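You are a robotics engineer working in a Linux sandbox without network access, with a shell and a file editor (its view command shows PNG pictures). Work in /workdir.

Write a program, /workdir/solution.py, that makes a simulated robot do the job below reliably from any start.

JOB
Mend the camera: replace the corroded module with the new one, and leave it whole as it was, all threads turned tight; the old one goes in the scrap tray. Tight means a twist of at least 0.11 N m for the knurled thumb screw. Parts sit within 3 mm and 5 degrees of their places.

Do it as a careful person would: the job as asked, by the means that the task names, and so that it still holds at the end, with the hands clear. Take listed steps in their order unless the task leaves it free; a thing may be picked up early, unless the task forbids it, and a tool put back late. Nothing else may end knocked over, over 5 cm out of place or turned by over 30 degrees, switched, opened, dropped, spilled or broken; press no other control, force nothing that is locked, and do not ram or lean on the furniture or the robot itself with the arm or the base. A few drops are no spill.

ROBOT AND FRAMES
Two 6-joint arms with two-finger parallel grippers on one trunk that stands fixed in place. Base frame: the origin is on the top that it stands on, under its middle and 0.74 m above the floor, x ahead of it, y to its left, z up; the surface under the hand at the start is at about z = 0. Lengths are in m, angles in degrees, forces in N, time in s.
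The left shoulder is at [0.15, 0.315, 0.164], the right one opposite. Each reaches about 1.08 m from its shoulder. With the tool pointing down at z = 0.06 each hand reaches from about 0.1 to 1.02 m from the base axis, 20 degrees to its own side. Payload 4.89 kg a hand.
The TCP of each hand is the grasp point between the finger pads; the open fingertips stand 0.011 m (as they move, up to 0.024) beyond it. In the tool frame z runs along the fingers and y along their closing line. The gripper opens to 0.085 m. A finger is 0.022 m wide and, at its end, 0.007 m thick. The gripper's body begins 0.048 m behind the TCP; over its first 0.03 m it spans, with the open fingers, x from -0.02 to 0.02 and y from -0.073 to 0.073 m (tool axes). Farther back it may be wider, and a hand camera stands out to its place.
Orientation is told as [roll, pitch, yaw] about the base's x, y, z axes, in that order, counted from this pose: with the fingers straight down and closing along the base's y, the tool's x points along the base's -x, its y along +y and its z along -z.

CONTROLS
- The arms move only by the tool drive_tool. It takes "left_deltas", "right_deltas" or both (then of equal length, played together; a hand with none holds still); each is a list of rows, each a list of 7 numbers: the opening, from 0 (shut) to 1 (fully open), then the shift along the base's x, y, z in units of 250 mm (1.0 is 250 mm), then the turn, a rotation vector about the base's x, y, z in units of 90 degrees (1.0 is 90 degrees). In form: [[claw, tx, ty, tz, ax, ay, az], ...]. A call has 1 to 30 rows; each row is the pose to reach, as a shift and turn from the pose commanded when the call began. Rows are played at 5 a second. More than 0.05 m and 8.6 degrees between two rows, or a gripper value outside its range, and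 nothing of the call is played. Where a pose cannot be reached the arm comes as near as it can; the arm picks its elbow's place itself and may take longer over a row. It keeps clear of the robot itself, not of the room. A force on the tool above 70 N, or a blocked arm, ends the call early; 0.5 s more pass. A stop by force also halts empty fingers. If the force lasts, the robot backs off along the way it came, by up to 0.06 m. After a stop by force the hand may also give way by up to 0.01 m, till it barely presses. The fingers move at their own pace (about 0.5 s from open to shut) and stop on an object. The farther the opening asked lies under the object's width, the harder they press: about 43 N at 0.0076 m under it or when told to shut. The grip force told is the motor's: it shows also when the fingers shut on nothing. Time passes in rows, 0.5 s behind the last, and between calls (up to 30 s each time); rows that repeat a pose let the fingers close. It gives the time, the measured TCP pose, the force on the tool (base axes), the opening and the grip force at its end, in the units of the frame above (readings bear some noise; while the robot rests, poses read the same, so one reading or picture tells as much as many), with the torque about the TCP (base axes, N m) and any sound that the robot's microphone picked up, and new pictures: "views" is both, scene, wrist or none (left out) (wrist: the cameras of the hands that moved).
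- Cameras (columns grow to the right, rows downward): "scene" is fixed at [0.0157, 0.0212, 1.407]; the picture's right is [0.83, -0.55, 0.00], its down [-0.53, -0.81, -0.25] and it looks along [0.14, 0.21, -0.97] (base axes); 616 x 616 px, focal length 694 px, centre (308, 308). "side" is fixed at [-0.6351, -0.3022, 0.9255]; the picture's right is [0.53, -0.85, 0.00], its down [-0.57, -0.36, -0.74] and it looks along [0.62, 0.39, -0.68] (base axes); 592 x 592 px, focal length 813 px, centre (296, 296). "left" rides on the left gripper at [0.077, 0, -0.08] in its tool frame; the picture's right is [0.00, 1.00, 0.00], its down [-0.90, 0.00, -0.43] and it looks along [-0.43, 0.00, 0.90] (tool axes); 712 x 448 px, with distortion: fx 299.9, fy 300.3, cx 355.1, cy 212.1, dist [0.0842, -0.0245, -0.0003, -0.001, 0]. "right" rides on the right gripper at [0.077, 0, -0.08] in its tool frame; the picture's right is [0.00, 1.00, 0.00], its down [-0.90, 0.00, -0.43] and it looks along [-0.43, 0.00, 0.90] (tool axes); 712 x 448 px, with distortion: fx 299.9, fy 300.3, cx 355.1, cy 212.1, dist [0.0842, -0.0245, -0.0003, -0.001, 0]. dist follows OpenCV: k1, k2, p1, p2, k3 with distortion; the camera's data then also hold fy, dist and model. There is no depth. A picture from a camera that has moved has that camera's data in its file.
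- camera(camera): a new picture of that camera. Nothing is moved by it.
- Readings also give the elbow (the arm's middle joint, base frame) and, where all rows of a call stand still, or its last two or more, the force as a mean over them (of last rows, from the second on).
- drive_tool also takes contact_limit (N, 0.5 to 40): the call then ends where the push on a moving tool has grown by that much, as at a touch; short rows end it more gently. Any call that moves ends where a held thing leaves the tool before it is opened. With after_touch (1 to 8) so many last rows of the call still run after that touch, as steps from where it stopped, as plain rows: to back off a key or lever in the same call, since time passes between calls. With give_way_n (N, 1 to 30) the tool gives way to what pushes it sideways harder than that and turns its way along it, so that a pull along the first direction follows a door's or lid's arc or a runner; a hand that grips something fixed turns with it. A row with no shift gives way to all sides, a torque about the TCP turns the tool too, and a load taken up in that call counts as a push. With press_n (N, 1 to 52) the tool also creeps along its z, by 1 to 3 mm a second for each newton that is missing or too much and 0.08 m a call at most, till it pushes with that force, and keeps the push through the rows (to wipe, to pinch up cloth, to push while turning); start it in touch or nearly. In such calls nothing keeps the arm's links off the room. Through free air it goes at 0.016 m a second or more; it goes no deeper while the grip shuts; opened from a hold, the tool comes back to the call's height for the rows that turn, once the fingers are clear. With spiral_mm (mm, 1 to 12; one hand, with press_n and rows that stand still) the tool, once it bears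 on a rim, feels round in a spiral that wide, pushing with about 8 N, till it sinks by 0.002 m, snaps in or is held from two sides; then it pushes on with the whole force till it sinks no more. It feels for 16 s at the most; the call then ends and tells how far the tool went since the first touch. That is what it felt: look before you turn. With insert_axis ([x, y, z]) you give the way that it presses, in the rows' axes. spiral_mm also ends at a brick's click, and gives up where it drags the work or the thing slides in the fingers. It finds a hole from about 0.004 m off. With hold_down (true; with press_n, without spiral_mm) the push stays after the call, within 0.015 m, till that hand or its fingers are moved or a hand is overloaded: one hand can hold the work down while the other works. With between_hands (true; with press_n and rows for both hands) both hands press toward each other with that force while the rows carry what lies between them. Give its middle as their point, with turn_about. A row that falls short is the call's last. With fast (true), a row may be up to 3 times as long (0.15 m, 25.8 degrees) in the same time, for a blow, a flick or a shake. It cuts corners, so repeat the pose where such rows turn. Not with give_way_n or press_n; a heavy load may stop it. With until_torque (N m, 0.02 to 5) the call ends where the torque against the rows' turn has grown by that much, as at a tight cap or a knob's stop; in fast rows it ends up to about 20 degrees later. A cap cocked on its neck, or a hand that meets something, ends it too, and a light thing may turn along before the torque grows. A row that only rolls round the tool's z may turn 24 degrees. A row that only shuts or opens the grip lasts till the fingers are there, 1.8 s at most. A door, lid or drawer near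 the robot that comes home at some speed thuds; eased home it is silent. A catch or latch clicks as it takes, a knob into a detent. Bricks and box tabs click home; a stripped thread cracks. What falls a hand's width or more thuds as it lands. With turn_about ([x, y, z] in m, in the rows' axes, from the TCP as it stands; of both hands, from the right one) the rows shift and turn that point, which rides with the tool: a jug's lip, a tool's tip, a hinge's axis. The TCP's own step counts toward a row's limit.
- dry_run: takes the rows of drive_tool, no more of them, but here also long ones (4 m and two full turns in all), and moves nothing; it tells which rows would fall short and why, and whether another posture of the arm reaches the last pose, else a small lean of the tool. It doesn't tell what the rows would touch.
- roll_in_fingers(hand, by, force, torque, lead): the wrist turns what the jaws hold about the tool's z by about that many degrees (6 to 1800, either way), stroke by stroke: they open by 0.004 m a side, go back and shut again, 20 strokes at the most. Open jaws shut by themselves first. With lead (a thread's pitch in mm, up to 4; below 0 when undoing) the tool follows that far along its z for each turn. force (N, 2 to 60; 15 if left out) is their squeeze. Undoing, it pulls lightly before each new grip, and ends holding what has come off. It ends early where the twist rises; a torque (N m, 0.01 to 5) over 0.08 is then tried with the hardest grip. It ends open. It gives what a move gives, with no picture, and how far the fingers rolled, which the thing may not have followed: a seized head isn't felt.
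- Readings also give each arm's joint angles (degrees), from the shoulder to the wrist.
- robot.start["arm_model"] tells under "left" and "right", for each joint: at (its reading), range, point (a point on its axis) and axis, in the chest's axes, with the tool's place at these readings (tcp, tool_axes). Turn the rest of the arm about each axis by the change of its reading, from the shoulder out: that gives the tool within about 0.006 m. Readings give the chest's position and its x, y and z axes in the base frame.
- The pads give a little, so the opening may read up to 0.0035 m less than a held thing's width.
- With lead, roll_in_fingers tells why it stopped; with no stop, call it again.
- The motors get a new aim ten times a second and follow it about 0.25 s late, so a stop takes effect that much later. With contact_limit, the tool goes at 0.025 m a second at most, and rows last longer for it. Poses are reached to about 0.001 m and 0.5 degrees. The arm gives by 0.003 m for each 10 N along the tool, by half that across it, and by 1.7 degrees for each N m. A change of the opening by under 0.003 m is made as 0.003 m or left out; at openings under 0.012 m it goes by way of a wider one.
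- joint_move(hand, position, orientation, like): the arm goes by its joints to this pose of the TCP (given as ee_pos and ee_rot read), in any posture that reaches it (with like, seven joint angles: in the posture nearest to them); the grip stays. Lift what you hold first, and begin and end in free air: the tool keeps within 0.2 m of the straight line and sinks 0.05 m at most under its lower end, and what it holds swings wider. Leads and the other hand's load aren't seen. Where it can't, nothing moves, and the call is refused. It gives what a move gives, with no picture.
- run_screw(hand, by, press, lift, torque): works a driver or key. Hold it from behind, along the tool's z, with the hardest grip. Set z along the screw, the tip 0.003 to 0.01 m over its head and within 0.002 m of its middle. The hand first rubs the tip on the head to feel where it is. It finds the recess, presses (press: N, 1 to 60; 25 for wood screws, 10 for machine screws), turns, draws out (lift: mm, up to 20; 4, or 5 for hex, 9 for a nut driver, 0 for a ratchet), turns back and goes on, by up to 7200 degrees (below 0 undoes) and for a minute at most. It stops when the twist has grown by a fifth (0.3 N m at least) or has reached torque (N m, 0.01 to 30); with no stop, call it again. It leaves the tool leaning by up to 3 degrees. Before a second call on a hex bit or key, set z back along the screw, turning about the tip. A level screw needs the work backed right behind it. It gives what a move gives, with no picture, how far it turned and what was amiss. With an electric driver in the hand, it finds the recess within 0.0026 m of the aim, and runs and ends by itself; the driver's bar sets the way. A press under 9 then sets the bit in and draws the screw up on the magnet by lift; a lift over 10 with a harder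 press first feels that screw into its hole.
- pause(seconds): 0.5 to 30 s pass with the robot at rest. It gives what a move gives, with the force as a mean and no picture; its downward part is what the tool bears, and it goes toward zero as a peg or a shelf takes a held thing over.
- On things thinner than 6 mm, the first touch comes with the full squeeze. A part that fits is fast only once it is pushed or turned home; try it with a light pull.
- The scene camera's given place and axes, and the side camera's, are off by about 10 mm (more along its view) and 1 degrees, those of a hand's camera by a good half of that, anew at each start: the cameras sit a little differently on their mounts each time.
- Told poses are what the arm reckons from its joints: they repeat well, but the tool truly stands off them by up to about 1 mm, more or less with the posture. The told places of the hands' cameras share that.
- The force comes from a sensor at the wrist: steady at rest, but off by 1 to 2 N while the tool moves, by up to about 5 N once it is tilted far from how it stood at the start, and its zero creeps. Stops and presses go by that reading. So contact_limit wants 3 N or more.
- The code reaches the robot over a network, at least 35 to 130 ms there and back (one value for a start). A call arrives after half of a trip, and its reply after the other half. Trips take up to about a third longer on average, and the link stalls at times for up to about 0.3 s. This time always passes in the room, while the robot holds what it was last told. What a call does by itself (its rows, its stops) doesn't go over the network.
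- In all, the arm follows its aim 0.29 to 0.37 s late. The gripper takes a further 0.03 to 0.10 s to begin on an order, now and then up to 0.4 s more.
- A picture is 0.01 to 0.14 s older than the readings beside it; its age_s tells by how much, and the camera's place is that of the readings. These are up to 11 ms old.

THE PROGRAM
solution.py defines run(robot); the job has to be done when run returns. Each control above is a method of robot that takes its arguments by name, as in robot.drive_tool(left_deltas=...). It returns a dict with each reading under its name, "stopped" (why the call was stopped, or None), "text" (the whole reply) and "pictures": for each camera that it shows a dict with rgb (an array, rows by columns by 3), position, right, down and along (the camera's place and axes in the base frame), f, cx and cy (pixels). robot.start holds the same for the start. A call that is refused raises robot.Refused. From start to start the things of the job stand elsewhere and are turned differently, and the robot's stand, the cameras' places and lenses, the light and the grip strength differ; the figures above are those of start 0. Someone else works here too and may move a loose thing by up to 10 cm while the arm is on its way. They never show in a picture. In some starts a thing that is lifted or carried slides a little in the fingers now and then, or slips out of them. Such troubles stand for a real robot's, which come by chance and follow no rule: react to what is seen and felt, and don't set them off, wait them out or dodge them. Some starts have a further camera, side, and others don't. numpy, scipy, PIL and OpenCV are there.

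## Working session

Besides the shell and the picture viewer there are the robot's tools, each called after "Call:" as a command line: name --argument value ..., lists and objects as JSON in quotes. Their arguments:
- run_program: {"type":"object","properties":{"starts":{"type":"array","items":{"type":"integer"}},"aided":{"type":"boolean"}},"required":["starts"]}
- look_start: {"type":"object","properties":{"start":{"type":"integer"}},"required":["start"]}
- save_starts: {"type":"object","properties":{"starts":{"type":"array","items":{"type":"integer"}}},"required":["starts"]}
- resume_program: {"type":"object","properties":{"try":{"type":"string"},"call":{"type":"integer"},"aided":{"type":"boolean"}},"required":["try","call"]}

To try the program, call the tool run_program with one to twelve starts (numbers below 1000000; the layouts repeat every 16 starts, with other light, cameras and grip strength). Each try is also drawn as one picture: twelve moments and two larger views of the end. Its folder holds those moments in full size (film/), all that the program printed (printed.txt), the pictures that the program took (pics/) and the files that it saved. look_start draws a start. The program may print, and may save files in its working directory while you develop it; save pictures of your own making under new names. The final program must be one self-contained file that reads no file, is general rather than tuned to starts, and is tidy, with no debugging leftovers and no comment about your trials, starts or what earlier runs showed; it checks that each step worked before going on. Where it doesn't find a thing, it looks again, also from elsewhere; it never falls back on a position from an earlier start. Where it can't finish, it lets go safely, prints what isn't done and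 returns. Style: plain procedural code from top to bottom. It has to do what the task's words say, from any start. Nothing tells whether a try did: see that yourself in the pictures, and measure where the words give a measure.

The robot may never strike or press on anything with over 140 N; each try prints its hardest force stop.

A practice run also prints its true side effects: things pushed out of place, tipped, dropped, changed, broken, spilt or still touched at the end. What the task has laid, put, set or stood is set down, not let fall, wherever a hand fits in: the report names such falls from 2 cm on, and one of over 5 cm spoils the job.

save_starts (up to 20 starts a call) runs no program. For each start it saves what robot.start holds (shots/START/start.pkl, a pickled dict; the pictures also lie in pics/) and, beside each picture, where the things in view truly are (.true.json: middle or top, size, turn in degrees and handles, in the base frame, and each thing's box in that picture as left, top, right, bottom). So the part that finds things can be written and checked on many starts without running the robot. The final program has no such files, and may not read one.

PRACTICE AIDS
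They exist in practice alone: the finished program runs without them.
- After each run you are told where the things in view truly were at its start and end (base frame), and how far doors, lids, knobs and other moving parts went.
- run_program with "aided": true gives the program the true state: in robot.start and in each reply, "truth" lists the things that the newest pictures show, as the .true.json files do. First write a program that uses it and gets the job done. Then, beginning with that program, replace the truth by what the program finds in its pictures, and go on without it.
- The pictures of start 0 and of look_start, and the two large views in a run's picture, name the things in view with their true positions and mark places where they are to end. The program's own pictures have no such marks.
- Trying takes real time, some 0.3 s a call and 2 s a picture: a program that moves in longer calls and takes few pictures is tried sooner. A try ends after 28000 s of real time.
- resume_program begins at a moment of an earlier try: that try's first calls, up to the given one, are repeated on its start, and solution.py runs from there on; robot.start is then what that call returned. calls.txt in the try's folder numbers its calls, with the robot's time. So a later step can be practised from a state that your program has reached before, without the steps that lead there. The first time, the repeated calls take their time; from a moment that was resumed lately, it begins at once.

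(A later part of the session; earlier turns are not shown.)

```bash
cd /workdir; ls; ls dev; wc -l dev/p1.py dev/p2.py dev/p3.py; cat dev/mk.sh; cat dev/harness.py; cat dev/p1.py
```

```text
__pycache__
dev
pics
runs
shots
solution.py
start0
_resume.py
ba.py
dry_lim.pkl
e1.py
e10.py
e2.py
e3.py
e4.py
e5.py
e6.py
e7.py
e8.py
e9.py
ed.py
h.py
harness.py
k1.py
k2.py
k3.py
kin.py
l1.py
l2.py
l3.py
l4.py
lib0.py
log.sh
m1.npy
m1z.npy
mk.sh
mock.py
mocks.sh
mont.py
p1.py
p2.py
p3.py
res.py
t1.py
t2.py
t3.py
t4.py
v1.py
vis.py
x1.py
  347 dev/p1.py
  281 dev/p2.py
  801 dev/p3.py
 1429 total
#!/bin/bash
cd /workdir/dev; cat p1.py p2.py p3.py "$@" > ../solution.py; python3 -m py_compile ../solution.py && wc -l ../solution.py


# ======== practice harness (never part of the final file)
import pickle as _pk, time as _tm, traceback as _tb
_H = SimpleNamespace(n=0, truth={}, calls=0, log=open('log.txt', 'w'))
import builtins as _b
def print(*a, **k):
    _b.print(*a, file=_H.log, flush=True)
    if a and isinstance(a[0], str) and a[0].startswith(('Mishap', 'Stopped', 'Thumb', 'The camera', 'Looking')): _b.print(*a)
def _fmt(T):
    return '%s z(%s) y%.1f' % (np.round(T[:3, 3] * 1000, 1), np.round(T[:3, 2], 3), yaw_of(T))
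class _Proxy:
    def __init__(s, r): s.r = r; s.start = r.start; s.Refused = r.Refused
    def camera(s, camera):
        r = s.r.camera(camera=camera); _H.n += 1; _H.calls += 1
        _H.truth = {}
        for t in r.get('truth') or []: _H.truth.setdefault(t['name'], t)
        st = {k: v for k, v in vars(S).items() if k not in ('robot', 'first_views', 'reply', 'held')}
        st['held'] = dict(vars(S.held)) if S.held else None
        st['reply'] = {k: v for k, v in S.reply.items() if k not in ('pictures', 'truth')}
        who = [f.name for f in _tb.extract_stack()][-6:-2]
        _pk.dump(dict(pic=r['pictures'][camera], cam=camera, S=st, truth=r.get('truth'), who=who), open('v%03d.pkl' % _H.n, 'wb'))
        print('  c%d pic v%03d' % (_H.calls, _H.n), camera, who[-2:])
        return r
    def drive_tool(s, **k):
        r = s.r.drive_tool(**k); h = S.hand; _H.calls += 1
        std = ('t:', 'left_', 'right_', 'chest', 'left joints', 'right joints', 'stops so far')
        ex = [l.split('; the commanded')[0][:230] for l in r['text'].split('\n') if not l.startswith(std)]
        who = [f.name for f in _tb.extract_stack() if f.name not in ('play', 'follow', 'drive_tool', 'wrap')][-3:]
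        print('   c%d %.0f %s' % (_H.calls, r['t'], h[0]), '>'.join(who), len(k[h + '_deltas']), r[h + '_ee_pos'], r[h + '_ee_rot'], 'F', r[h + '_force'], 'Tz', r[h + '_torque'][2], 'w', r[h + '_gripper_width'], ' | '.join(ex))
        return r
_NAMES = {'cover': ('dome cover', 0.0275), 'shroud': ('lens shroud', 0.018), 'ring': ('infrared lamp ring', 0.005), 'old module': ('corroded module', 0), 'new module': ('new module', 0), 'tray': ('scrap', 0.004), 'leaflet': ('leaflet', 0.133)}
def _err(name, T):
    t = _H.truth.get(_NAMES[name][0])
    if not t: return 'no truth'
    return 'err %s truth %s yaw %s tilt %s' % (np.round((apply(T, (0, 0, _NAMES[name][1])) - t.get('centre', t.get('top'))) * 1000, 1), t.get('centre'), t['yaw'], t.get('tilt'))
def _watch(name, after):
    f = globals()[name]
    def wrap(*a, **k):
        t = _tm.process_time(); r = f(*a, **k); after(r, a, _tm.process_time() - t); return r
    globals()[name] = wrap
_watch('fitted', lambda r, a, t: print('  FIT', a[0], 'like %.2f' % r[0], _fmt(r[1]), 'moved', np.round(difference(a[2], r[1])[0] * 1000, 1), np.round(difference(a[2], r[1])[1], 1), _err(a[0], r[1])))
_watch('refine', lambda r, a, t: len(a) > 4 and print('  CAL', len(a[0]), 'share %.2f' % r[1], _fmt(r[0]), [np.round(x * k, 2) for x, k in zip(difference(np.eye(4), S.mount.get(S.hand, np.eye(4))), (1000, 1))], _err('cover', r[0] @ pose((0, 0, .034))), '%.1fs' % t))
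_watch('survey_table', lambda r, a, t: print('  TABLE', '%.1fs' % t, *['\n     %s %s %s' % (n, _fmt(S.things[n]), _err(n, S.things[n])) for n in ('leaflet', 'tray', 'new module') if n in S.things]))
_watch('plan', lambda r, a, t: print('  PLAN', a, r[0], 'lean', r[1].lean, 'w', r[1].width, r[3], 'board xy', np.round((inv(S.things['board']) @ r[2])[:3, 3] * 1000), '%.1fs' % t))
_watch('route', lambda r, a, t: t > 1 and print('  ROUTE', len(r), '%.1fs' % t))
_watch('feel_screw', lambda r, a, t: print('  FELT', _fmt(S.things['board'])))
_watch('swing_round', lambda r, a, t: print('  SWING', r[0], len(r[1])))
_run, _attempt, _job, _begin = run, attempt, job, begin
_H.step = 0
def attempt(action, *a):
    r = _attempt(action, *a); _H.step += 1
    st = {k: v for k, v in vars(S).items() if k not in ('robot', 'first_views', 'reply')}
    _pk.dump((st, _H.step, _H.calls, _H.n), open('s%02d.pkl' % _H.step, 'wb')); print('  STEP', _H.step, 'call', _H.calls)
    return r
def job():
    return _job()[_H.step:]
def begin(robot):
    if '_RESUME' not in globals(): return _begin(robot)
    import base64, zlib
    st, _H.step, _H.calls, _H.n = min((_pk.loads(zlib.decompress(base64.b64decode(x))) for x in _RESUME), key=lambda e: sum(norm(e[0]['aim'][h][:3, 3] - robot.start[h + '_ee_pos']) for h in SIDES))
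    robot.start.setdefault('pictures', {})
    vars(S).update(_DEFAULTS); vars(S).update(st); S.robot, S.reply = robot, robot.start
_DEFAULTS = {}
def run(robot):
    _run(_Proxy(robot))
"""Mend the dome camera: open it, scrap the corroded module, plug in the new one, close it up.

Poses are 4 x 4 matrices in the base frame, lengths are in m (in mm where things are described),
angles in degrees. Every thing is described by a few solids, which serve both to find it in
pictures and to keep the arms off it.
"""
from itertools import islice
from types import SimpleNamespace

import cv2
import numpy as np
from numpy.linalg import inv, norm
from scipy.optimize import least_squares
from scipy.spatial.transform import Rotation

S = SimpleNamespace()
UP = np.array([0.0, 0.0, 1.0])


class Trouble(Exception):
    """A step did not work."""


# ---------------------------------------------------------------- poses

def pose(xyz=(0, 0, 0), yaw=0, pitch=0, roll=0):
    T = np.eye(4)
    T[:3, :3] = Rotation.from_euler('xyz', (roll, pitch, yaw), degrees=True).as_matrix()
    T[:3, 3] = xyz
    return T


def apply(T, points):
    return np.asarray(points) @ T[:3, :3].T + T[:3, 3]


def nudged(T, shift=(0, 0, 0), turn=(0, 0, 0)):
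    """T, shifted and turned (a rotation vector) about its own origin, in the base's axes."""
    T = T.copy()
    T[:3, :3] = Rotation.from_rotvec(turn, degrees=True).as_matrix() @ T[:3, :3]
    T[:3, 3] += shift
    return T


def difference(A, B):
    """The shift and the turn that lead from A to B."""
    return B[:3, 3] - A[:3, 3], Rotation.from_matrix(B[:3, :3] @ A[:3, :3].T).as_rotvec(degrees=True)


def close(A, B, distance, angle):
    shift, turn = difference(A, B)
    return norm(shift) < distance and norm(turn) < angle


def yaw_of(T):
    return np.degrees(np.arctan2(T[1, 0], T[0, 0]))


def wrapped(angle, period=360):
    return (angle + period / 2) % period - period / 2


def backed(tool, distance):
    return tool @ pose((0, 0, -distance))


FINGERS_DOWN = pose(pitch=180)


# ---------------------------------------------------------------- the things

def solid(colour, length, width, low, high, x=0, y=0, corner=0, edge=None, frame=np.eye(4)):
    """An upright box with rounded corners. edge: its 'rim' or its 'outline' shows crisply."""
    half, corner = np.array([length, width, high - low]) / 2000, corner / 1000
    place = frame @ pose(np.array([x, y, (low + high) / 2]) / 1000)
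    arc = np.radians(np.linspace(0, 90, 11 if corner else 1))
    quarter = half[:2] - corner + corner * np.c_[np.cos(arc), np.sin(arc)]
    rim = np.unique(np.vstack([quarter * (i, j) for i in (1, -1) for j in (1, -1)]).round(7), axis=0)
    points = apply(place, np.vstack([np.c_[rim, np.full(len(rim), z)] for z in (half[2], -half[2])]))
    edge = {None: None, 'rim': points[:len(rim)], 'outline': points}[edge]
    return SimpleNamespace(colour=colour, half=half, corner=corner, place=place, points=points, edge=edge)


def disc(colour, diameter, low, high, **more):
    return solid(colour, diameter, diameter, low, high, corner=diameter / 2, **more)


def placed(solids, T):
    return [SimpleNamespace(**{**vars(s), 'place': T @ s.place, 'points': apply(T, s.points),
                               'edge': None if s.edge is None else apply(T, s.edge)}) for s in solids]


def module(colour):
    return [solid('any', 17.5, 7.5, -21, -15), solid('green', 30, 30, -15, -13, edge='outline'),
            solid(colour, 30, 30, -13, 2.5, edge='outline'), disc('dark', 13, 2.5, 21, edge='outline')]


SCREWS = (-0.062, 0.062)
MODELS = {
    'table': [solid('table', 1460, 880, -40, 0, y=135)],
    'wall': [solid(None, 4000, 200, -700, 2000, y=690)],
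    'board': [solid('wood', 200, 130, 0, 12, edge='rim'),
              solid('white', 156, 90, 12, 34, corner=45, edge='rim'), disc(None, 54, 33, 34.5),
              disc(None, 7, 34, 41, x=-40, y=27), disc(None, 7, 34, 41, x=40, y=-27),
              solid('any', 17, 14, 12, 30, y=51), solid(None, 16, 42, 0, 24, x=3, y=80, corner=7),
              solid(None, 64, 12, 0, 7, frame=pose((0.036, 0.106, 0), 18))],
    'fittings': [solid('wood', 100, 34, 0, 18, x=-210, y=-33), solid('any', 146, 24, 0, 5, x=-210, y=-33),
                 solid('dark', 50, 40, 0, 12, x=190, y=-33), solid('any', 96, 24, 0, 5, x=190, y=-33)],
    'cover': [solid('white', 156, 90, 0, 8, corner=45, edge='rim'), disc(None, 58, 8, 35), disc(None, 55, 35, 46),
              disc(None, 42, 46, 55)] + [disc(None, 17, 8, 28, x=1000 * x) for x in SCREWS],
    'shroud': [disc('dark', 50, 0, 18, edge='outline'), disc('dark', 46, 18, 36, edge='outline'),
               disc(None, 40, 36, 36.2)],
    'ring': [disc('green', 38, 0, 10, edge='outline'), disc(None, 32, 10, 10.5)],
    'old module': module('rust'),
    'new module': module('metal'),
    'tray': [solid('red', 130, 100, 0, 4, corner=6)]
            + [solid('red', 3, 100, 0, 25, x=x) for x in (-63.5, 63.5)]
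            + [solid('red', 130, 3, 0, 25, y=y) for y in (-48.5, 48.5)],
    'leaflet': [solid('any', 420, 2, 0, 297, frame=pose((0, -0.0965, 0), roll=-26.8)),
                solid('any', 420, 2, 0, 272, frame=pose((0, 0.0965, 0), roll=12.6))],
    'unseen': [solid(None, 1200, 460, 0, 265, y=360)],
    'stand': [disc(None, 100, 0, 45), solid(None, 190, 56, 45, 102, x=-35),
              disc(None, 38, 0, 900, frame=pose((-0.006, 0, 0.1), pitch=-12.4)),
              disc(None, 152, 0, 100, x=60, y=420), disc(None, 152, 0, 100, x=60, y=-420)],
}
BERTH = {'table': 0.0005, 'wall': 0.03, 'leaflet': 0.015, 'unseen': 0.01, 'stand': 0.008}
SEATS = {'cover': 0.034, 'shroud': 0.028, 'ring': 0.048, 'old module': 0.045, 'new module': 0.045}


def corners_of(name, T):
    return apply(T, np.vstack([s.points for s in MODELS[name]]))


def seat(name):
    return S.things['board'] @ pose((0, 0, SEATS[name]))


def seated(name):
    return name in SEATS and name in S.things and close(S.things[name], seat(name), 0.003, 181)


# ---------------------------------------------------------------- the arms

SIDES = {'left': 1, 'right': -1}
UPPER_ARM, FOREARM, OFFSET, WRIST = 0.425, 0.392, 0.134, (0.127, 0.1, 0.242)
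JOINT_RANGE = np.array([(-166, 166), (-91, 108), (8, 161), (-62, 269), (-166, 166), (-172, 172)])
OWN_BERTHS = (0.028, 0.022, 0.033)
OPEN = 0.085


def other(hand):
    return 'right' if hand == 'left' else 'left'


def measured(hand):
    roll, pitch, yaw = S.reply[hand + '_ee_rot']
    return pose(S.reply[hand + '_ee_pos'], yaw, pitch, roll) @ FINGERS_DOWN


def forward(hand, joints):
    """The tool's pose, and the links as (start, end, radius), from the foot out."""
    q1, q2, q4, q5, q6, q7 = np.radians(joints)
    s = SIDES[hand]
    out, aside = np.array([np.cos(q1), -s * np.sin(q1), 0]), np.array([-np.sin(q1), -s * np.cos(q1), 0])
    base = S.base[hand]
    elbow = base + UPPER_ARM * (np.sin(q2) * out + np.cos(q2) * UP)
    first = elbow + FOREARM * (np.sin(q2 + q4) * out + np.cos(q2 + q4) * UP) + (OFFSET - WRIST[0]) * aside
    second = first + WRIST[0] * aside
    axis = np.cos(q2 + q4 - q5) * out - np.sin(q2 + q4 - q5) * UP
    third = second + WRIST[1] * axis
    z = np.cos(q6) * aside + s * np.sin(q6) * np.cross(axis, aside)
    x = -np.cos(q7) * axis - s * np.sin(q7) * np.cross(axis, z)
    T = np.eye(4)
    T[:3] = np.c_[x, np.cross(z, x), z, third + WRIST[2] * z]
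    return T, [(base - 0.1 * UP, base, 0.062), (base, base + 0.15 * aside, 0.062),
               (base + 0.138 * aside, elbow + 0.138 * aside, 0.054), (elbow + 0.15 * aside, elbow, 0.062),
               (elbow, first, 0.042), (first - 0.015 * aside, second, 0.045),
               (second - 0.015 * axis, third, 0.045), (third - 0.015 * z, third + 0.11 * z, 0.041)]


def inverse(hand, T):
    """The joint angles for this pose of the tool, in the arm's present posture, or None."""
    mirror = np.array([1, SIDES[hand], 1])
    x, z = T[:3, 0] * mirror, T[:3, 2] * mirror
    wrist = (T[:3, 3] - S.base[hand]) * mirror - WRIST[2] * z
    if norm(wrist[:2]) < OFFSET + 0.02:
        return None
    heading = np.arctan2(wrist[1], wrist[0]) + np.arcsin(OFFSET / norm(wrist[:2]))
    out, aside = np.array([np.cos(heading), np.sin(heading), 0]), np.array([np.sin(heading), -np.cos(heading), 0])
    square = np.cross(aside, z)
    if norm(square) < 0.25:
        return None
    axis = np.sign(S.reply[hand + '_joint angles'][5]) * square / norm(square)
    u, v = (wrist - WRIST[1] * axis) @ out, wrist[2] - WRIST[1] * axis[2]
    bend = (u * u + v * v - UPPER_ARM ** 2 - FOREARM ** 2) / (2 * UPPER_ARM * FOREARM)
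    if abs(bend) > 1:
        return None
    q4 = np.arccos(bend)
    q2 = np.arctan2(u, v) - np.arctan2(FOREARM * np.sin(q4), UPPER_ARM + FOREARM * bend)
    joints = np.degrees([-heading, q2, q4, q2 + q4 + np.arctan2(axis[2], axis @ out),
                         np.arctan2(square @ axis, aside @ z), np.arctan2(-x @ np.cross(axis, z), -x @ axis)])
    joints[0], joints[3] = wrapped(joints[0]), wrapped(joints[3] - 105) + 105
    return joints if ((joints > JOINT_RANGE[:, 0]) & (joints < JOINT_RANGE[:, 1])).all() else None


def joints_now(hand):
    joints = inverse(hand, measured(hand))
    return np.delete(S.reply[hand + '_joint angles'], 2) if joints is None else joints


def fingertips(width):
    """How far the fingertips stand beyond the TCP at this opening."""
    return np.sqrt(0.057 ** 2 - (width / 2 - 0.0055) ** 2) - 0.0324


def hand_balls(width):
    """The gripper with its camera as balls (x, y, z, radius) in the tool's frame."""
    tip, half = fingertips(width), width / 2
    finger = [(x, half + 0.0035 + 0.0005 * k, tip - 0.0035 - 0.006 * k, 0.0035 + 0.0005 * k)
              for x in (-0.0075, 0, 0.0075) for k in range(6)]
    finger += [(x, half + 0.013 + (0.045 - 0.7 * half) * k, tip - 0.046 - (0.024 + tip) * k, 0.013)
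               for x in (-0.008, 0.008) for k in (0, 0.33, 0.66, 1)]
    body = [(0, y, z, 0.022) for y in (-0.025, 0, 0.025) for z in (-0.068, -0.088)]
    body += [(0, 0, -0.115, 0.039), (-0.038, 0, -0.088, 0.022), (-0.038, 0, -0.106, 0.022),
             (0.083, 0, -0.094, 0.02), (0.055, 0, -0.108, 0.01)]
    return np.vstack([finger, np.array(finger) * (1, -1, 1, 1), body])


def balls_along(start, end, radius):
    count = int(norm(np.subtract(end, start)) / max(0.6 * radius, 0.012)) + 2
    return np.c_[np.linspace(start, end, count), np.full(count, radius)]


def arm_balls(hand, joints, width, load=()):
    """Balls for each link and, last, for the gripper with its load."""
    T, links = forward(hand, joints)
    gripper = np.vstack([hand_balls(width), *load])
    return [balls_along(*link) for link in links] + [np.c_[apply(T, gripper[:, :3]), gripper[:, 3]]]


def carried(name, in_tool):
    points = np.vstack([apply(in_tool, s.points[::1 + len(s.points) // 20]) for s in MODELS[name]])
    return [np.c_[points, np.full(len(points), 0.001)]]


# ---------------------------------------------------------------- keeping clear

def surroundings(hand, skip=()):
    """What this hand has to keep off. An arm that is still at work counts as parked."""
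    names = [name for name in S.things if name not in skip]
    solids = [s for name in names for s in MODELS[name]]
    idle = other(hand)
    joints = joints_now(idle) if hand == S.hand else S.parked[idle]
    return SimpleNamespace(
        frames=np.array([inv(S.things[name] @ s.place)[:3] for name in names for s in MODELS[name]]),
        cores=np.array([s.half - (s.corner, s.corner, 0) for s in solids])[:, :, None],
        corners=np.array([s.corner for s in solids])[:, None],
        starts=np.cumsum([0] + [len(MODELS[name]) for name in names[:-1]]),
        berths=np.array([BERTH.get(name, 0) for name in names]),
        arm=np.vstack(arm_balls(idle, joints, OPEN)))


def distances(room, balls):
    """The distance of each ball from each thing, less the berth that the thing is given."""
    over = np.abs(room.frames[:, :, :3] @ balls[:, :3].T + room.frames[:, :, 3:]) - room.cores
    flat = np.hypot(*np.maximum(over[:, :2], 0).swapaxes(0, 1)) + np.minimum(over[:, :2].max(1), 0) - room.corners
    gap = np.hypot(np.maximum(flat, 0), np.maximum(over[:, 2], 0)) + np.minimum(np.maximum(flat, over[:, 2]), 0)
    return np.minimum.reduceat(gap - balls[:, 3], room.starts) - room.berths[:, None]


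def apart(first, second):
    squares = (first[:, :3] ** 2).sum(1)[:, None] + (second[:, :3] ** 2).sum(1) - 2 * first[:, :3] @ second[:, :3].T
    return (np.sqrt(np.abs(squares)) - first[:, 3:] - second[:, 3]).min()


def gaps(room, hand, joints, width, load=()):
    """The room left to each thing, to the other arm and to the arm itself."""
    links = arm_balls(hand, joints, width, load)
    moving, outer = np.vstack(links[2:]), np.vstack(links[5:])
    own = min(apart(outer, links[k]) - berth for k, berth in enumerate(OWN_BERTHS))
    return np.r_[distances(room, moving).min(1), apart(moving, room.arm) - 0.035 - S.caution, own - S.caution,
                 apart(links[8], links[4]) - 0.013]


def crowding(room, hand, T, width, load=()):
    """0 where the arm has plenty of room in this pose, more where it has little, inf where it has none.

    With no opening given, the pose is only aimed at, to push, and only the robot itself can be in its way.
    """
    joints = inverse(hand, T)
    if joints is None:
        return np.inf
    left = gaps(room, hand, joints, width, load) if width else gaps(room, hand, joints, OPEN / 2)[-3:]
    return np.exp(-left / 0.012).sum() if left.min() > 0 else np.inf


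def choose(options, skip=(), hands=None, most=60):
    """The first hand that can do any of the options (cost, checks, result), and its best result.

    The checks are (pose, opening, load) for each pose that the hand has to take.
    """
    options = sorted(options, key=lambda option: option[0])
    for hand in hands or S.hands:
        room, now, known, found = surroundings(hand, skip), joints_now(hand), {}, []
        for cost, checks, result in options:
            for T, width, load in checks:
                key = (T.tobytes(), width, len(load))
                if key not in known:
                    known[key] = crowding(room, hand, T, width, load)
                cost += known[key]
                if cost == np.inf:
                    break
            else:
                way = np.array([now] + [inverse(hand, check[0]) for check in checks])
                found.append((cost + np.abs(np.diff(way, axis=0)).max(1).sum() / 400, result))
                if len(found) == most:
                    break
        if found:
            return hand, min(found, key=lambda entry: entry[0])[1]
    return None, None


def between(hand, start, end):
    """Joint angles on the straight way from start to end, about 1 cm and 3 degrees apart."""
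    reach = norm(forward(hand, start)[0][:3, 3] - forward(hand, end)[0][:3, 3])
    return np.linspace(start, end, int(max(reach / 0.01, np.abs(end - start).max() / 3)) + 2)


def route(hand, start, end, width, load):
    """Stops in joint space, with a clear straight way from each to the next."""
    room = surroundings(hand)
    ends = [forward(hand, joints)[0] for joints in (start, end)]
    need = np.minimum.reduce([gaps(room, hand, joints, width, load) for joints in (start, end)])
    need = np.minimum(need - 0.002, 0.008)
    for attempt in range(600):
        stops, spread = [start], min(0.03 + 0.004 * attempt, 0.3)
        for T in ends * (attempt > 0):
            outward = (T[:3, 3] - S.base[hand]) * (1, 1, 0)
            shift = UP * S.random.uniform(0, 1) + outward / norm(outward) * S.random.uniform(-0.2, 0.7)
            shift = UP if attempt < 6 else shift + S.random.normal(0, 0.2, 3) * (1, 1, 0)
            stops.append(inverse(hand, nudged(T, shift * (0.02 * attempt if attempt < 6 else spread))))
        stops.append(end)
        if all(stop is not None for stop in stops):
            way = np.vstack([between(hand, a, b) for a, b in zip(stops, stops[1:])])
            if all((gaps(room, hand, joints, width, load) > need).all() for joints in S.random.permutation(way)):
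                return stops
    raise Trouble('there is no clear way for the %s arm' % hand)
```

```bash
cd /workdir; cat dev/p2.py
```

```text
# ---------------------------------------------------------------- seeing

# Ranges of brightness, blueness and greenness (logarithms), counted from the table's colour.
RANGES = {'table': ((-1.3, 0.7), (-0.15, 0.3), (-0.15, 0.15)),
          'wood': ((-1.3, 1.2), (-1.4, -0.52), (-0.1, 0.4)),
          'white': ((-0.3, 3), (-0.58, -0.17), (-0.16, 0.16)),
          'dark': ((-4, -0.2), (-0.6, -0.13), (-0.2, 0.2)),
          'metal': ((-4, 3), (-0.55, -0.11), (-0.2, 0.2)),
          'green': ((-4, 3), (-0.7, 0.3), (0.17, 4)),
          'red': ((-4, 3), (-4, -0.5), (-4, -0.3)),
          'rust': ((-4, 1), (-4, -0.5), (-0.3, 0.4)),
          'any': None, None: None}
COLOURS = list(RANGES)
UNKNOWN = COLOURS.index(None)
FLAT, UPRIGHT, FREE = (0, 1, 5), (0, 1, 2, 5), (0, 1, 2, 3, 4, 5)
MAP_SIDE, MAP_CELL = 241, 0.005


def view_of(picture, camera):
    """A picture without its distortion, with how well each pixel suits each colour."""
    K = np.array([[picture['f'], 0, picture['cx']], [0, picture.get('fy', picture['f']), picture['cy']], [0, 0, 1]])
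    height, width = picture['rgb'].shape[:2]
    u, v = cv2.initUndistortRectifyMap(K, np.array(picture.get('dist', np.zeros(5)), float), None, K,
                                       (width, height), cv2.CV_32FC1)
    rgb = cv2.remap(picture['rgb'].astype(np.float32), u, v, cv2.INTER_LINEAR)
    red, green, blue = cv2.split(np.log(cv2.GaussianBlur(rgb, (0, 0), 0.7) + 8))
    traits = [(red + green + blue) / 3, blue - red, 2 * green - red - blue]
    table = (traits[1] > 0.17) & (traits[1] < 0.45) & (np.abs(traits[2]) < 0.12)
    normal = [np.median(trait[table]) for trait in traits] if table.mean() > 0.03 else (4.6, 0.29, 0)
    suits = np.zeros((len(COLOURS), height, width), np.float16)
    for k, colour in enumerate(COLOURS[:-2]):
        inside = [np.minimum(trait - middle - low, high + middle - trait)
                  for trait, middle, (low, high) in zip(traits, normal, RANGES[colour])]
        suits[k] = np.clip(0.5 + np.minimum.reduce(inside) / 0.08, 0, 1)
    suits[COLOURS.index('any')] = 1 - suits[0]
    told = np.eye(4)
    told[:3, :3] = Rotation.from_matrix(np.c_[picture['right'], picture['down'], picture['along']]).as_matrix()
    told[:3, 3] = picture['position']
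    arms = [arm_balls(hand, joints_now(hand), S.reply[hand + '_gripper_width']) for hand in SIDES]
    return SimpleNamespace(camera=camera, told=told, K=K, rgb=rgb, suits=suits, arms=np.vstack(arms[0] + arms[1]),
                           blank=(u < 1) | (v < 1) | (u > width - 2) | (v > height - 2))


def eye(view):
    return view.told @ S.mount.get(view.camera, np.eye(4))


def pixels(view, points):
    """The pixels of points that are given in the camera's frame."""
    return (points / points[:, 2:]) @ view.K[:2].T


def at_height(view, pixel, z):
    camera = eye(view)
    ray = camera[:3, :3] @ inv(view.K) @ (*pixel, 1)
    return camera[:3, 3] + ray * (z - camera[2, 3]) / min(ray[2], -1e-3)


def hull(view, points):
    return cv2.convexHull(pixels(view, points).astype(np.float32))[:, 0]


def top_face(box, T):
    """The corners of the face that points up. The other faces of a metal box mirror the table."""
    return box.points[np.argsort(apply(T, box.points)[:, 2])[4:]]


def paint(view, solids, T, margin=None):
    """Which solid shows at each pixel (-1: none), and the part of the picture that this covers."""
    to_camera = inv(eye(view)) @ T
    height, outlines = inv(to_camera)[2, 3], []
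    for k in sorted(range(len(solids)), key=lambda k: -abs(solids[k].place[2, 3] - height)):
        points = apply(to_camera, solids[k].points)
        ahead = points[:, 2] > 0.02
        if not ahead.all():
            a, b = points[ahead][:, None], points[~ahead][None]
            cuts = a + (b - a) * (a[..., 2:] - 0.02) / (a[..., 2:] - b[..., 2:])
            points = np.vstack([points[ahead], cuts.reshape(-1, 3)])
        if len(points) and solids[k].colour == 'metal' and ahead.all():
            outlines.append((len(solids), hull(view, points)))
            outlines.append((k, hull(view, apply(to_camera, top_face(solids[k], T)))))
        elif len(points):
            outlines.append((k, hull(view, points)))
    low, high = np.zeros(2, int), np.array(view.blank.shape[::-1])
    if margin is not None and outlines:
        corners = np.vstack([outline for _, outline in outlines])
        low = np.clip(corners.min(0) - margin, 0, high - 1).astype(int)
        high = np.clip(corners.max(0) + margin + 1, low + 1, high).astype(int)
    shown = np.full((high - low)[::-1], -1, np.int16)
    for k, outline in outlines:
        cv2.fillConvexPoly(shown, np.round((outline - low) * 16).astype(np.int32), k, shift=4)
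    return shown, (slice(low[1], high[1]), slice(low[0], high[0]))


def colours_of(solids):
    return np.array([COLOURS.index(s.colour) for s in solids] + [UNKNOWN])


def backdrop(view, skip=()):
    """What the picture should show without the skipped things, and how well it does."""
    colour = np.full(view.blank.shape, UNKNOWN if 'table' in S.things else 0)
    names = [name for name in S.things if name not in (*skip, 'wall', 'unseen')]
    for name in sorted(names, key=lambda name: corners_of(name, S.things[name])[:, 2].max()):
        shown, _ = paint(view, MODELS[name], S.things[name])
        colour = np.where(shown < 0, colour, colours_of(MODELS[name])[shown])
    hidden = view.blank.astype(np.uint8)
    centres = apply(inv(eye(view)), view.arms[:, :3])
    for centre, radius in zip(centres, view.arms[:, 3] + 0.002):
        if centre[2] > 1.3 * radius + 0.01:
            middle = tuple(int(x) for x in pixels(view, centre[None])[0])
            cv2.circle(hidden, middle, int(view.K[0, 0] * radius * norm(centre) / centre[2] ** 2) + 1, 1, -1)
    colour[hidden > 0] = UNKNOWN
    known = colour != UNKNOWN
    usual = np.take_along_axis(view.suits, colour[None], 0)[0].astype(np.float32)
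    return SimpleNamespace(view=view, colour=colour, hidden=hidden > 0, known=known, usual=usual,
                           strange=(1 - usual) * known)


def gain(back, solids, T):
    """How many more pixels are explained with the thing at T than without it."""
    shown, box = paint(back.view, solids, T, 0)
    step = 1 + int(np.sqrt(shown.size) / 110)
    box = tuple(slice(side.start, side.stop, step) for side in box)
    colour = colours_of(solids)[shown[::step, ::step]]
    own = np.take_along_axis(back.view.suits[(slice(None), *box)], colour[None], 0)[0]
    return ((own - back.usual[box]) * (back.known[box] & (colour != UNKNOWN))).sum() * step ** 2


def likeness(back, solids, T):
    """Near 1 where the thing shows at T in its colours, with nothing unexplained around it."""
    shown, box = paint(back.view, solids, T, 12)
    colour, covered = colours_of(solids)[shown], (shown >= 0).astype(np.uint8)
    seen = (colour != UNKNOWN) & back.known[box]
    if seen.sum() < max(30, 0.3 * (colour != UNKNOWN).sum()):
        return 0
    own = np.take_along_axis(back.view.suits[(slice(None), *box)], colour[None], 0)[0]
    around = cv2.distanceTransform(1 - covered, cv2.DIST_L2, 3)
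    around = (around > 1.5) & (around < np.clip(0.15 * np.sqrt(covered.sum()), 4, 12)) & back.known[box]
    corners = pixels(back.view, apply(inv(eye(back.view)) @ T, np.vstack([s.points for s in solids])))
    in_sight = ((corners > 0) & (corners < back.known.shape[::-1])).all(1).mean() * seen.sum() / (colour != UNKNOWN).sum()
    spill = back.strange[box][around].sum() / (around.sum() + 1)
    return (own[seen].astype(float).mean() - spill) * min(0.4 + in_sight, 1)


def stirred(T, free, amounts):
    """T, changed in its free directions: shifts in m, turns in radians."""
    change = np.zeros(6)
    change[list(free)] = amounts
    return nudged(T, change[:3], np.degrees(change[3:]))


def climb(backs, solids, T, free, step, rounds=4):
    """The pose near T that explains the most, sought in steps that get smaller."""
    size = max(np.abs(s.points).max() for s in solids)
    best = sum(gain(back, solids, T) for back in backs)
    for _ in range(rounds):
        moves = np.diag([step if axis < 3 else min(step / size, 0.3) for axis in free])
        for _ in range(12):
            before = best
            for move in (*moves, *-moves):
                trial = stirred(T, free, move)
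                value = sum(gain(back, solids, trial) for back in backs)
                if value > best:
                    best, T = value, trial
            if best == before:
                break
        step /= 2
    return best, T


def edge_marks(back, solids, T, reach):
    """Points on the thing's edges, with the pixel, the normal and the strength of the edge seen near each."""
    view, to_camera = back.view, inv(eye(back.view)) @ T
    shown, _ = paint(view, solids, T)
    points, normals, owners = [], [], []
    for k, s in enumerate(solids):
        edge = top_face(s, T) if s.colour == 'metal' else s.edge
        if edge is not None and apply(to_camera, edge)[:, 2].min() > 0.02:
            flat = pixels(view, apply(to_camera, edge))
            order = cv2.convexHull(flat.astype(np.float32), returnPoints=False)[:, 0]
            for a, b in zip(order, np.roll(order, -1)):
                run = flat[b] - flat[a]
                for share in np.arange(S.random.uniform(0, 3), min(norm(run), 2000), 3) / norm(run):
                    points.append(edge[a] + share * (edge[b] - edge[a]))
                    normals.append(np.array([run[1], -run[0]]) / norm(run))
                    owners.append(k)
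    points, normals = np.reshape(points, (-1, 3)), np.reshape(normals, (-1, 2))
    flat = pixels(view, apply(to_camera, points))
    size = np.array(shown.shape[::-1])
    inner, outer = (np.clip(np.round(flat + k * normals), 0, size - 1).astype(int).T[::-1] for k in (-1.5, reach))
    keep = (shown[tuple(inner)] == owners) & ~back.hidden[tuple(inner)] & ~back.hidden[tuple(outer)]
    keep &= ((flat > reach + 2) & (flat < size - reach - 3)).all(1)
    points, normals, flat = points[keep], normals[keep], flat[keep]
    if not keep.any():
        return points, flat, normals, np.zeros(0)
    offsets = np.arange(-reach - 1, reach + 1.1, 0.5)
    line = flat[:, None] + offsets[:, None] * normals[:, None]
    profile = sum(cv2.remap(view.rgb, (line + k * normals[:, None, ::-1] * (1, -1)).astype(np.float32), None,
                            cv2.INTER_CUBIC) for k in (-1, 0, 1)) / 3
    slope = norm(profile[:, 2:] - profile[:, :-2], axis=2)
    peak = 1 + (slope * np.exp(-0.5 * (offsets[1:-1] / reach) ** 2))[:, 1:-1].argmax(1)
    left, top, right = (slope[np.arange(len(peak)), peak + k] for k in (-1, 0, 1))
    offset = offsets[1 + peak] + np.clip(0.25 * (right - left) / np.maximum(2 * top - left - right, 1e-3), -0.5, 0.5)
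    return points, flat + offset[:, None] * normals, normals, np.clip(top / 10 - 0.3, 0, 1)


def refine(backs, solids, T, free, guesses=None, reaches=(4, 2.5, 2)):
    """Fit the thing's edges; gives its pose and the share of them that fit.

    With guesses, one rough pose for each picture, the camera's seat on its mount is fitted too.
    """
    camera, share = backs[0].view.camera, 0
    for turn, reach in enumerate(reaches):
        starts = guesses if guesses and turn == 0 else [T] * len(backs)
        marks = [edge_marks(back, solids, start, reach) for back, start in zip(backs, starts)]
        strengths = np.concatenate([mark[3] for mark in marks])
        if strengths.sum() < 12:
            return T, 0
        mount = S.mount.get(camera, np.eye(4))

        def misses(x):
            thing = stirred(T, free, x[:len(free)])
            fixed = stirred(mount, FREE, x[len(free):]) if guesses else mount
            return np.concatenate([
                ((pixels(back.view, apply(inv(back.view.told @ fixed) @ thing, points)) - flat) * normals).sum(1)
                for back, (points, flat, normals, _) in zip(backs, marks)])

        x = np.zeros(len(free) + (6 if guesses else 0))
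        for scale in (30, 2, 0.6) if guesses else (1.5, 0.6):
            x = least_squares(lambda x: np.r_[misses(x) * strengths, 20 * x], x, loss='cauchy', f_scale=scale,
                              x_scale=0.001, max_nfev=25).x
        share = (strengths * (np.abs(misses(x)) < 1.2)).sum() / len(strengths)
        T = stirred(T, free, x[:len(free)])
        if guesses:
            S.mount[camera] = stirred(mount, FREE, x[len(free):])
    return T, share


def detect(back, solids, rests, turns, most=4):
    """Where a thing may rest on the table, as (likeness, pose), the likeliest first."""
    view = back.view
    own = view.suits[[k for k in colours_of(solids) if k != UNKNOWN]].max(0)
    mask = cv2.morphologyEx((own * back.strange > 0.5).astype(np.uint8), cv2.MORPH_CLOSE, np.ones((3, 3)))
    _, _, stats, middles = cv2.connectedComponentsWithStats(cv2.morphologyEx(mask, cv2.MORPH_OPEN, np.ones((3, 3))))
    seeds = []
    for area, middle in zip(stats[1:, cv2.CC_STAT_AREA], middles[1:]):
        starts = []
        for rest in rests:
            points = apply(rest, np.vstack([s.points for s in solids]))
            centre = (points.min(0) + points.max(0)) / 2
            place = at_height(view, middle, centre[2])
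            starts += [pose(place * (1, 1, 0), turn) @ nudged(rest, -centre * (1, 1, 0)) for turn in turns]
        whole = (paint(view, solids, starts[0], 0)[0] >= 0).sum()
        if norm(place[:2]) < 1.2 and whole > 60 and 0.12 < area / whole < 4:
            values = [gain(back, solids, T) for T in starts]
            seeds.append((max(values) / whole, [starts[k] for k in np.argsort(values)[::-1][:5]]))
    step, found = 0.2 * max(np.abs(s.points).max() for s in solids), []
    for _, starts in sorted(seeds, key=lambda seed: -seed[0])[:most]:
        _, T = max((climb([back], solids, T, FLAT, step, 2) for T in starts), key=lambda result: result[0])
        _, T = climb([back], solids, T, FLAT, step / 2, 5)
        found.append((likeness(back, solids, T), T))
    return sorted(found, key=lambda entry: -entry[0])


def map_points():
    """The cells of the map of the table, which is centred under the robot."""
    steps = (np.arange(MAP_SIDE) - MAP_SIDE // 2) * MAP_CELL
    x, y = np.meshgrid(steps, steps, indexing='ij')
    return np.c_[x.ravel(), y.ravel(), np.zeros(x.size)] + S.map_centre


def update_map(back):
    """Note which cells of the table this picture shows bare (1) or covered by something unknown (-1)."""
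    points = apply(inv(eye(back.view)), map_points())
    flat = np.round(pixels(back.view, points)).astype(int)
    cells = np.flatnonzero((points[:, 2] > 0.05) & ((flat >= 0) & (flat < back.known.shape[::-1])).all(1))
    spots = flat[cells, 1], flat[cells, 0]
    table = cv2.erode((back.colour == 0).astype(np.uint8), np.ones((9, 9)))[spots] > 0
    S.map[cells[table]] = np.where(cv2.blur(back.usual, (3, 3))[spots][table] > 0.4, 1, -1)
```

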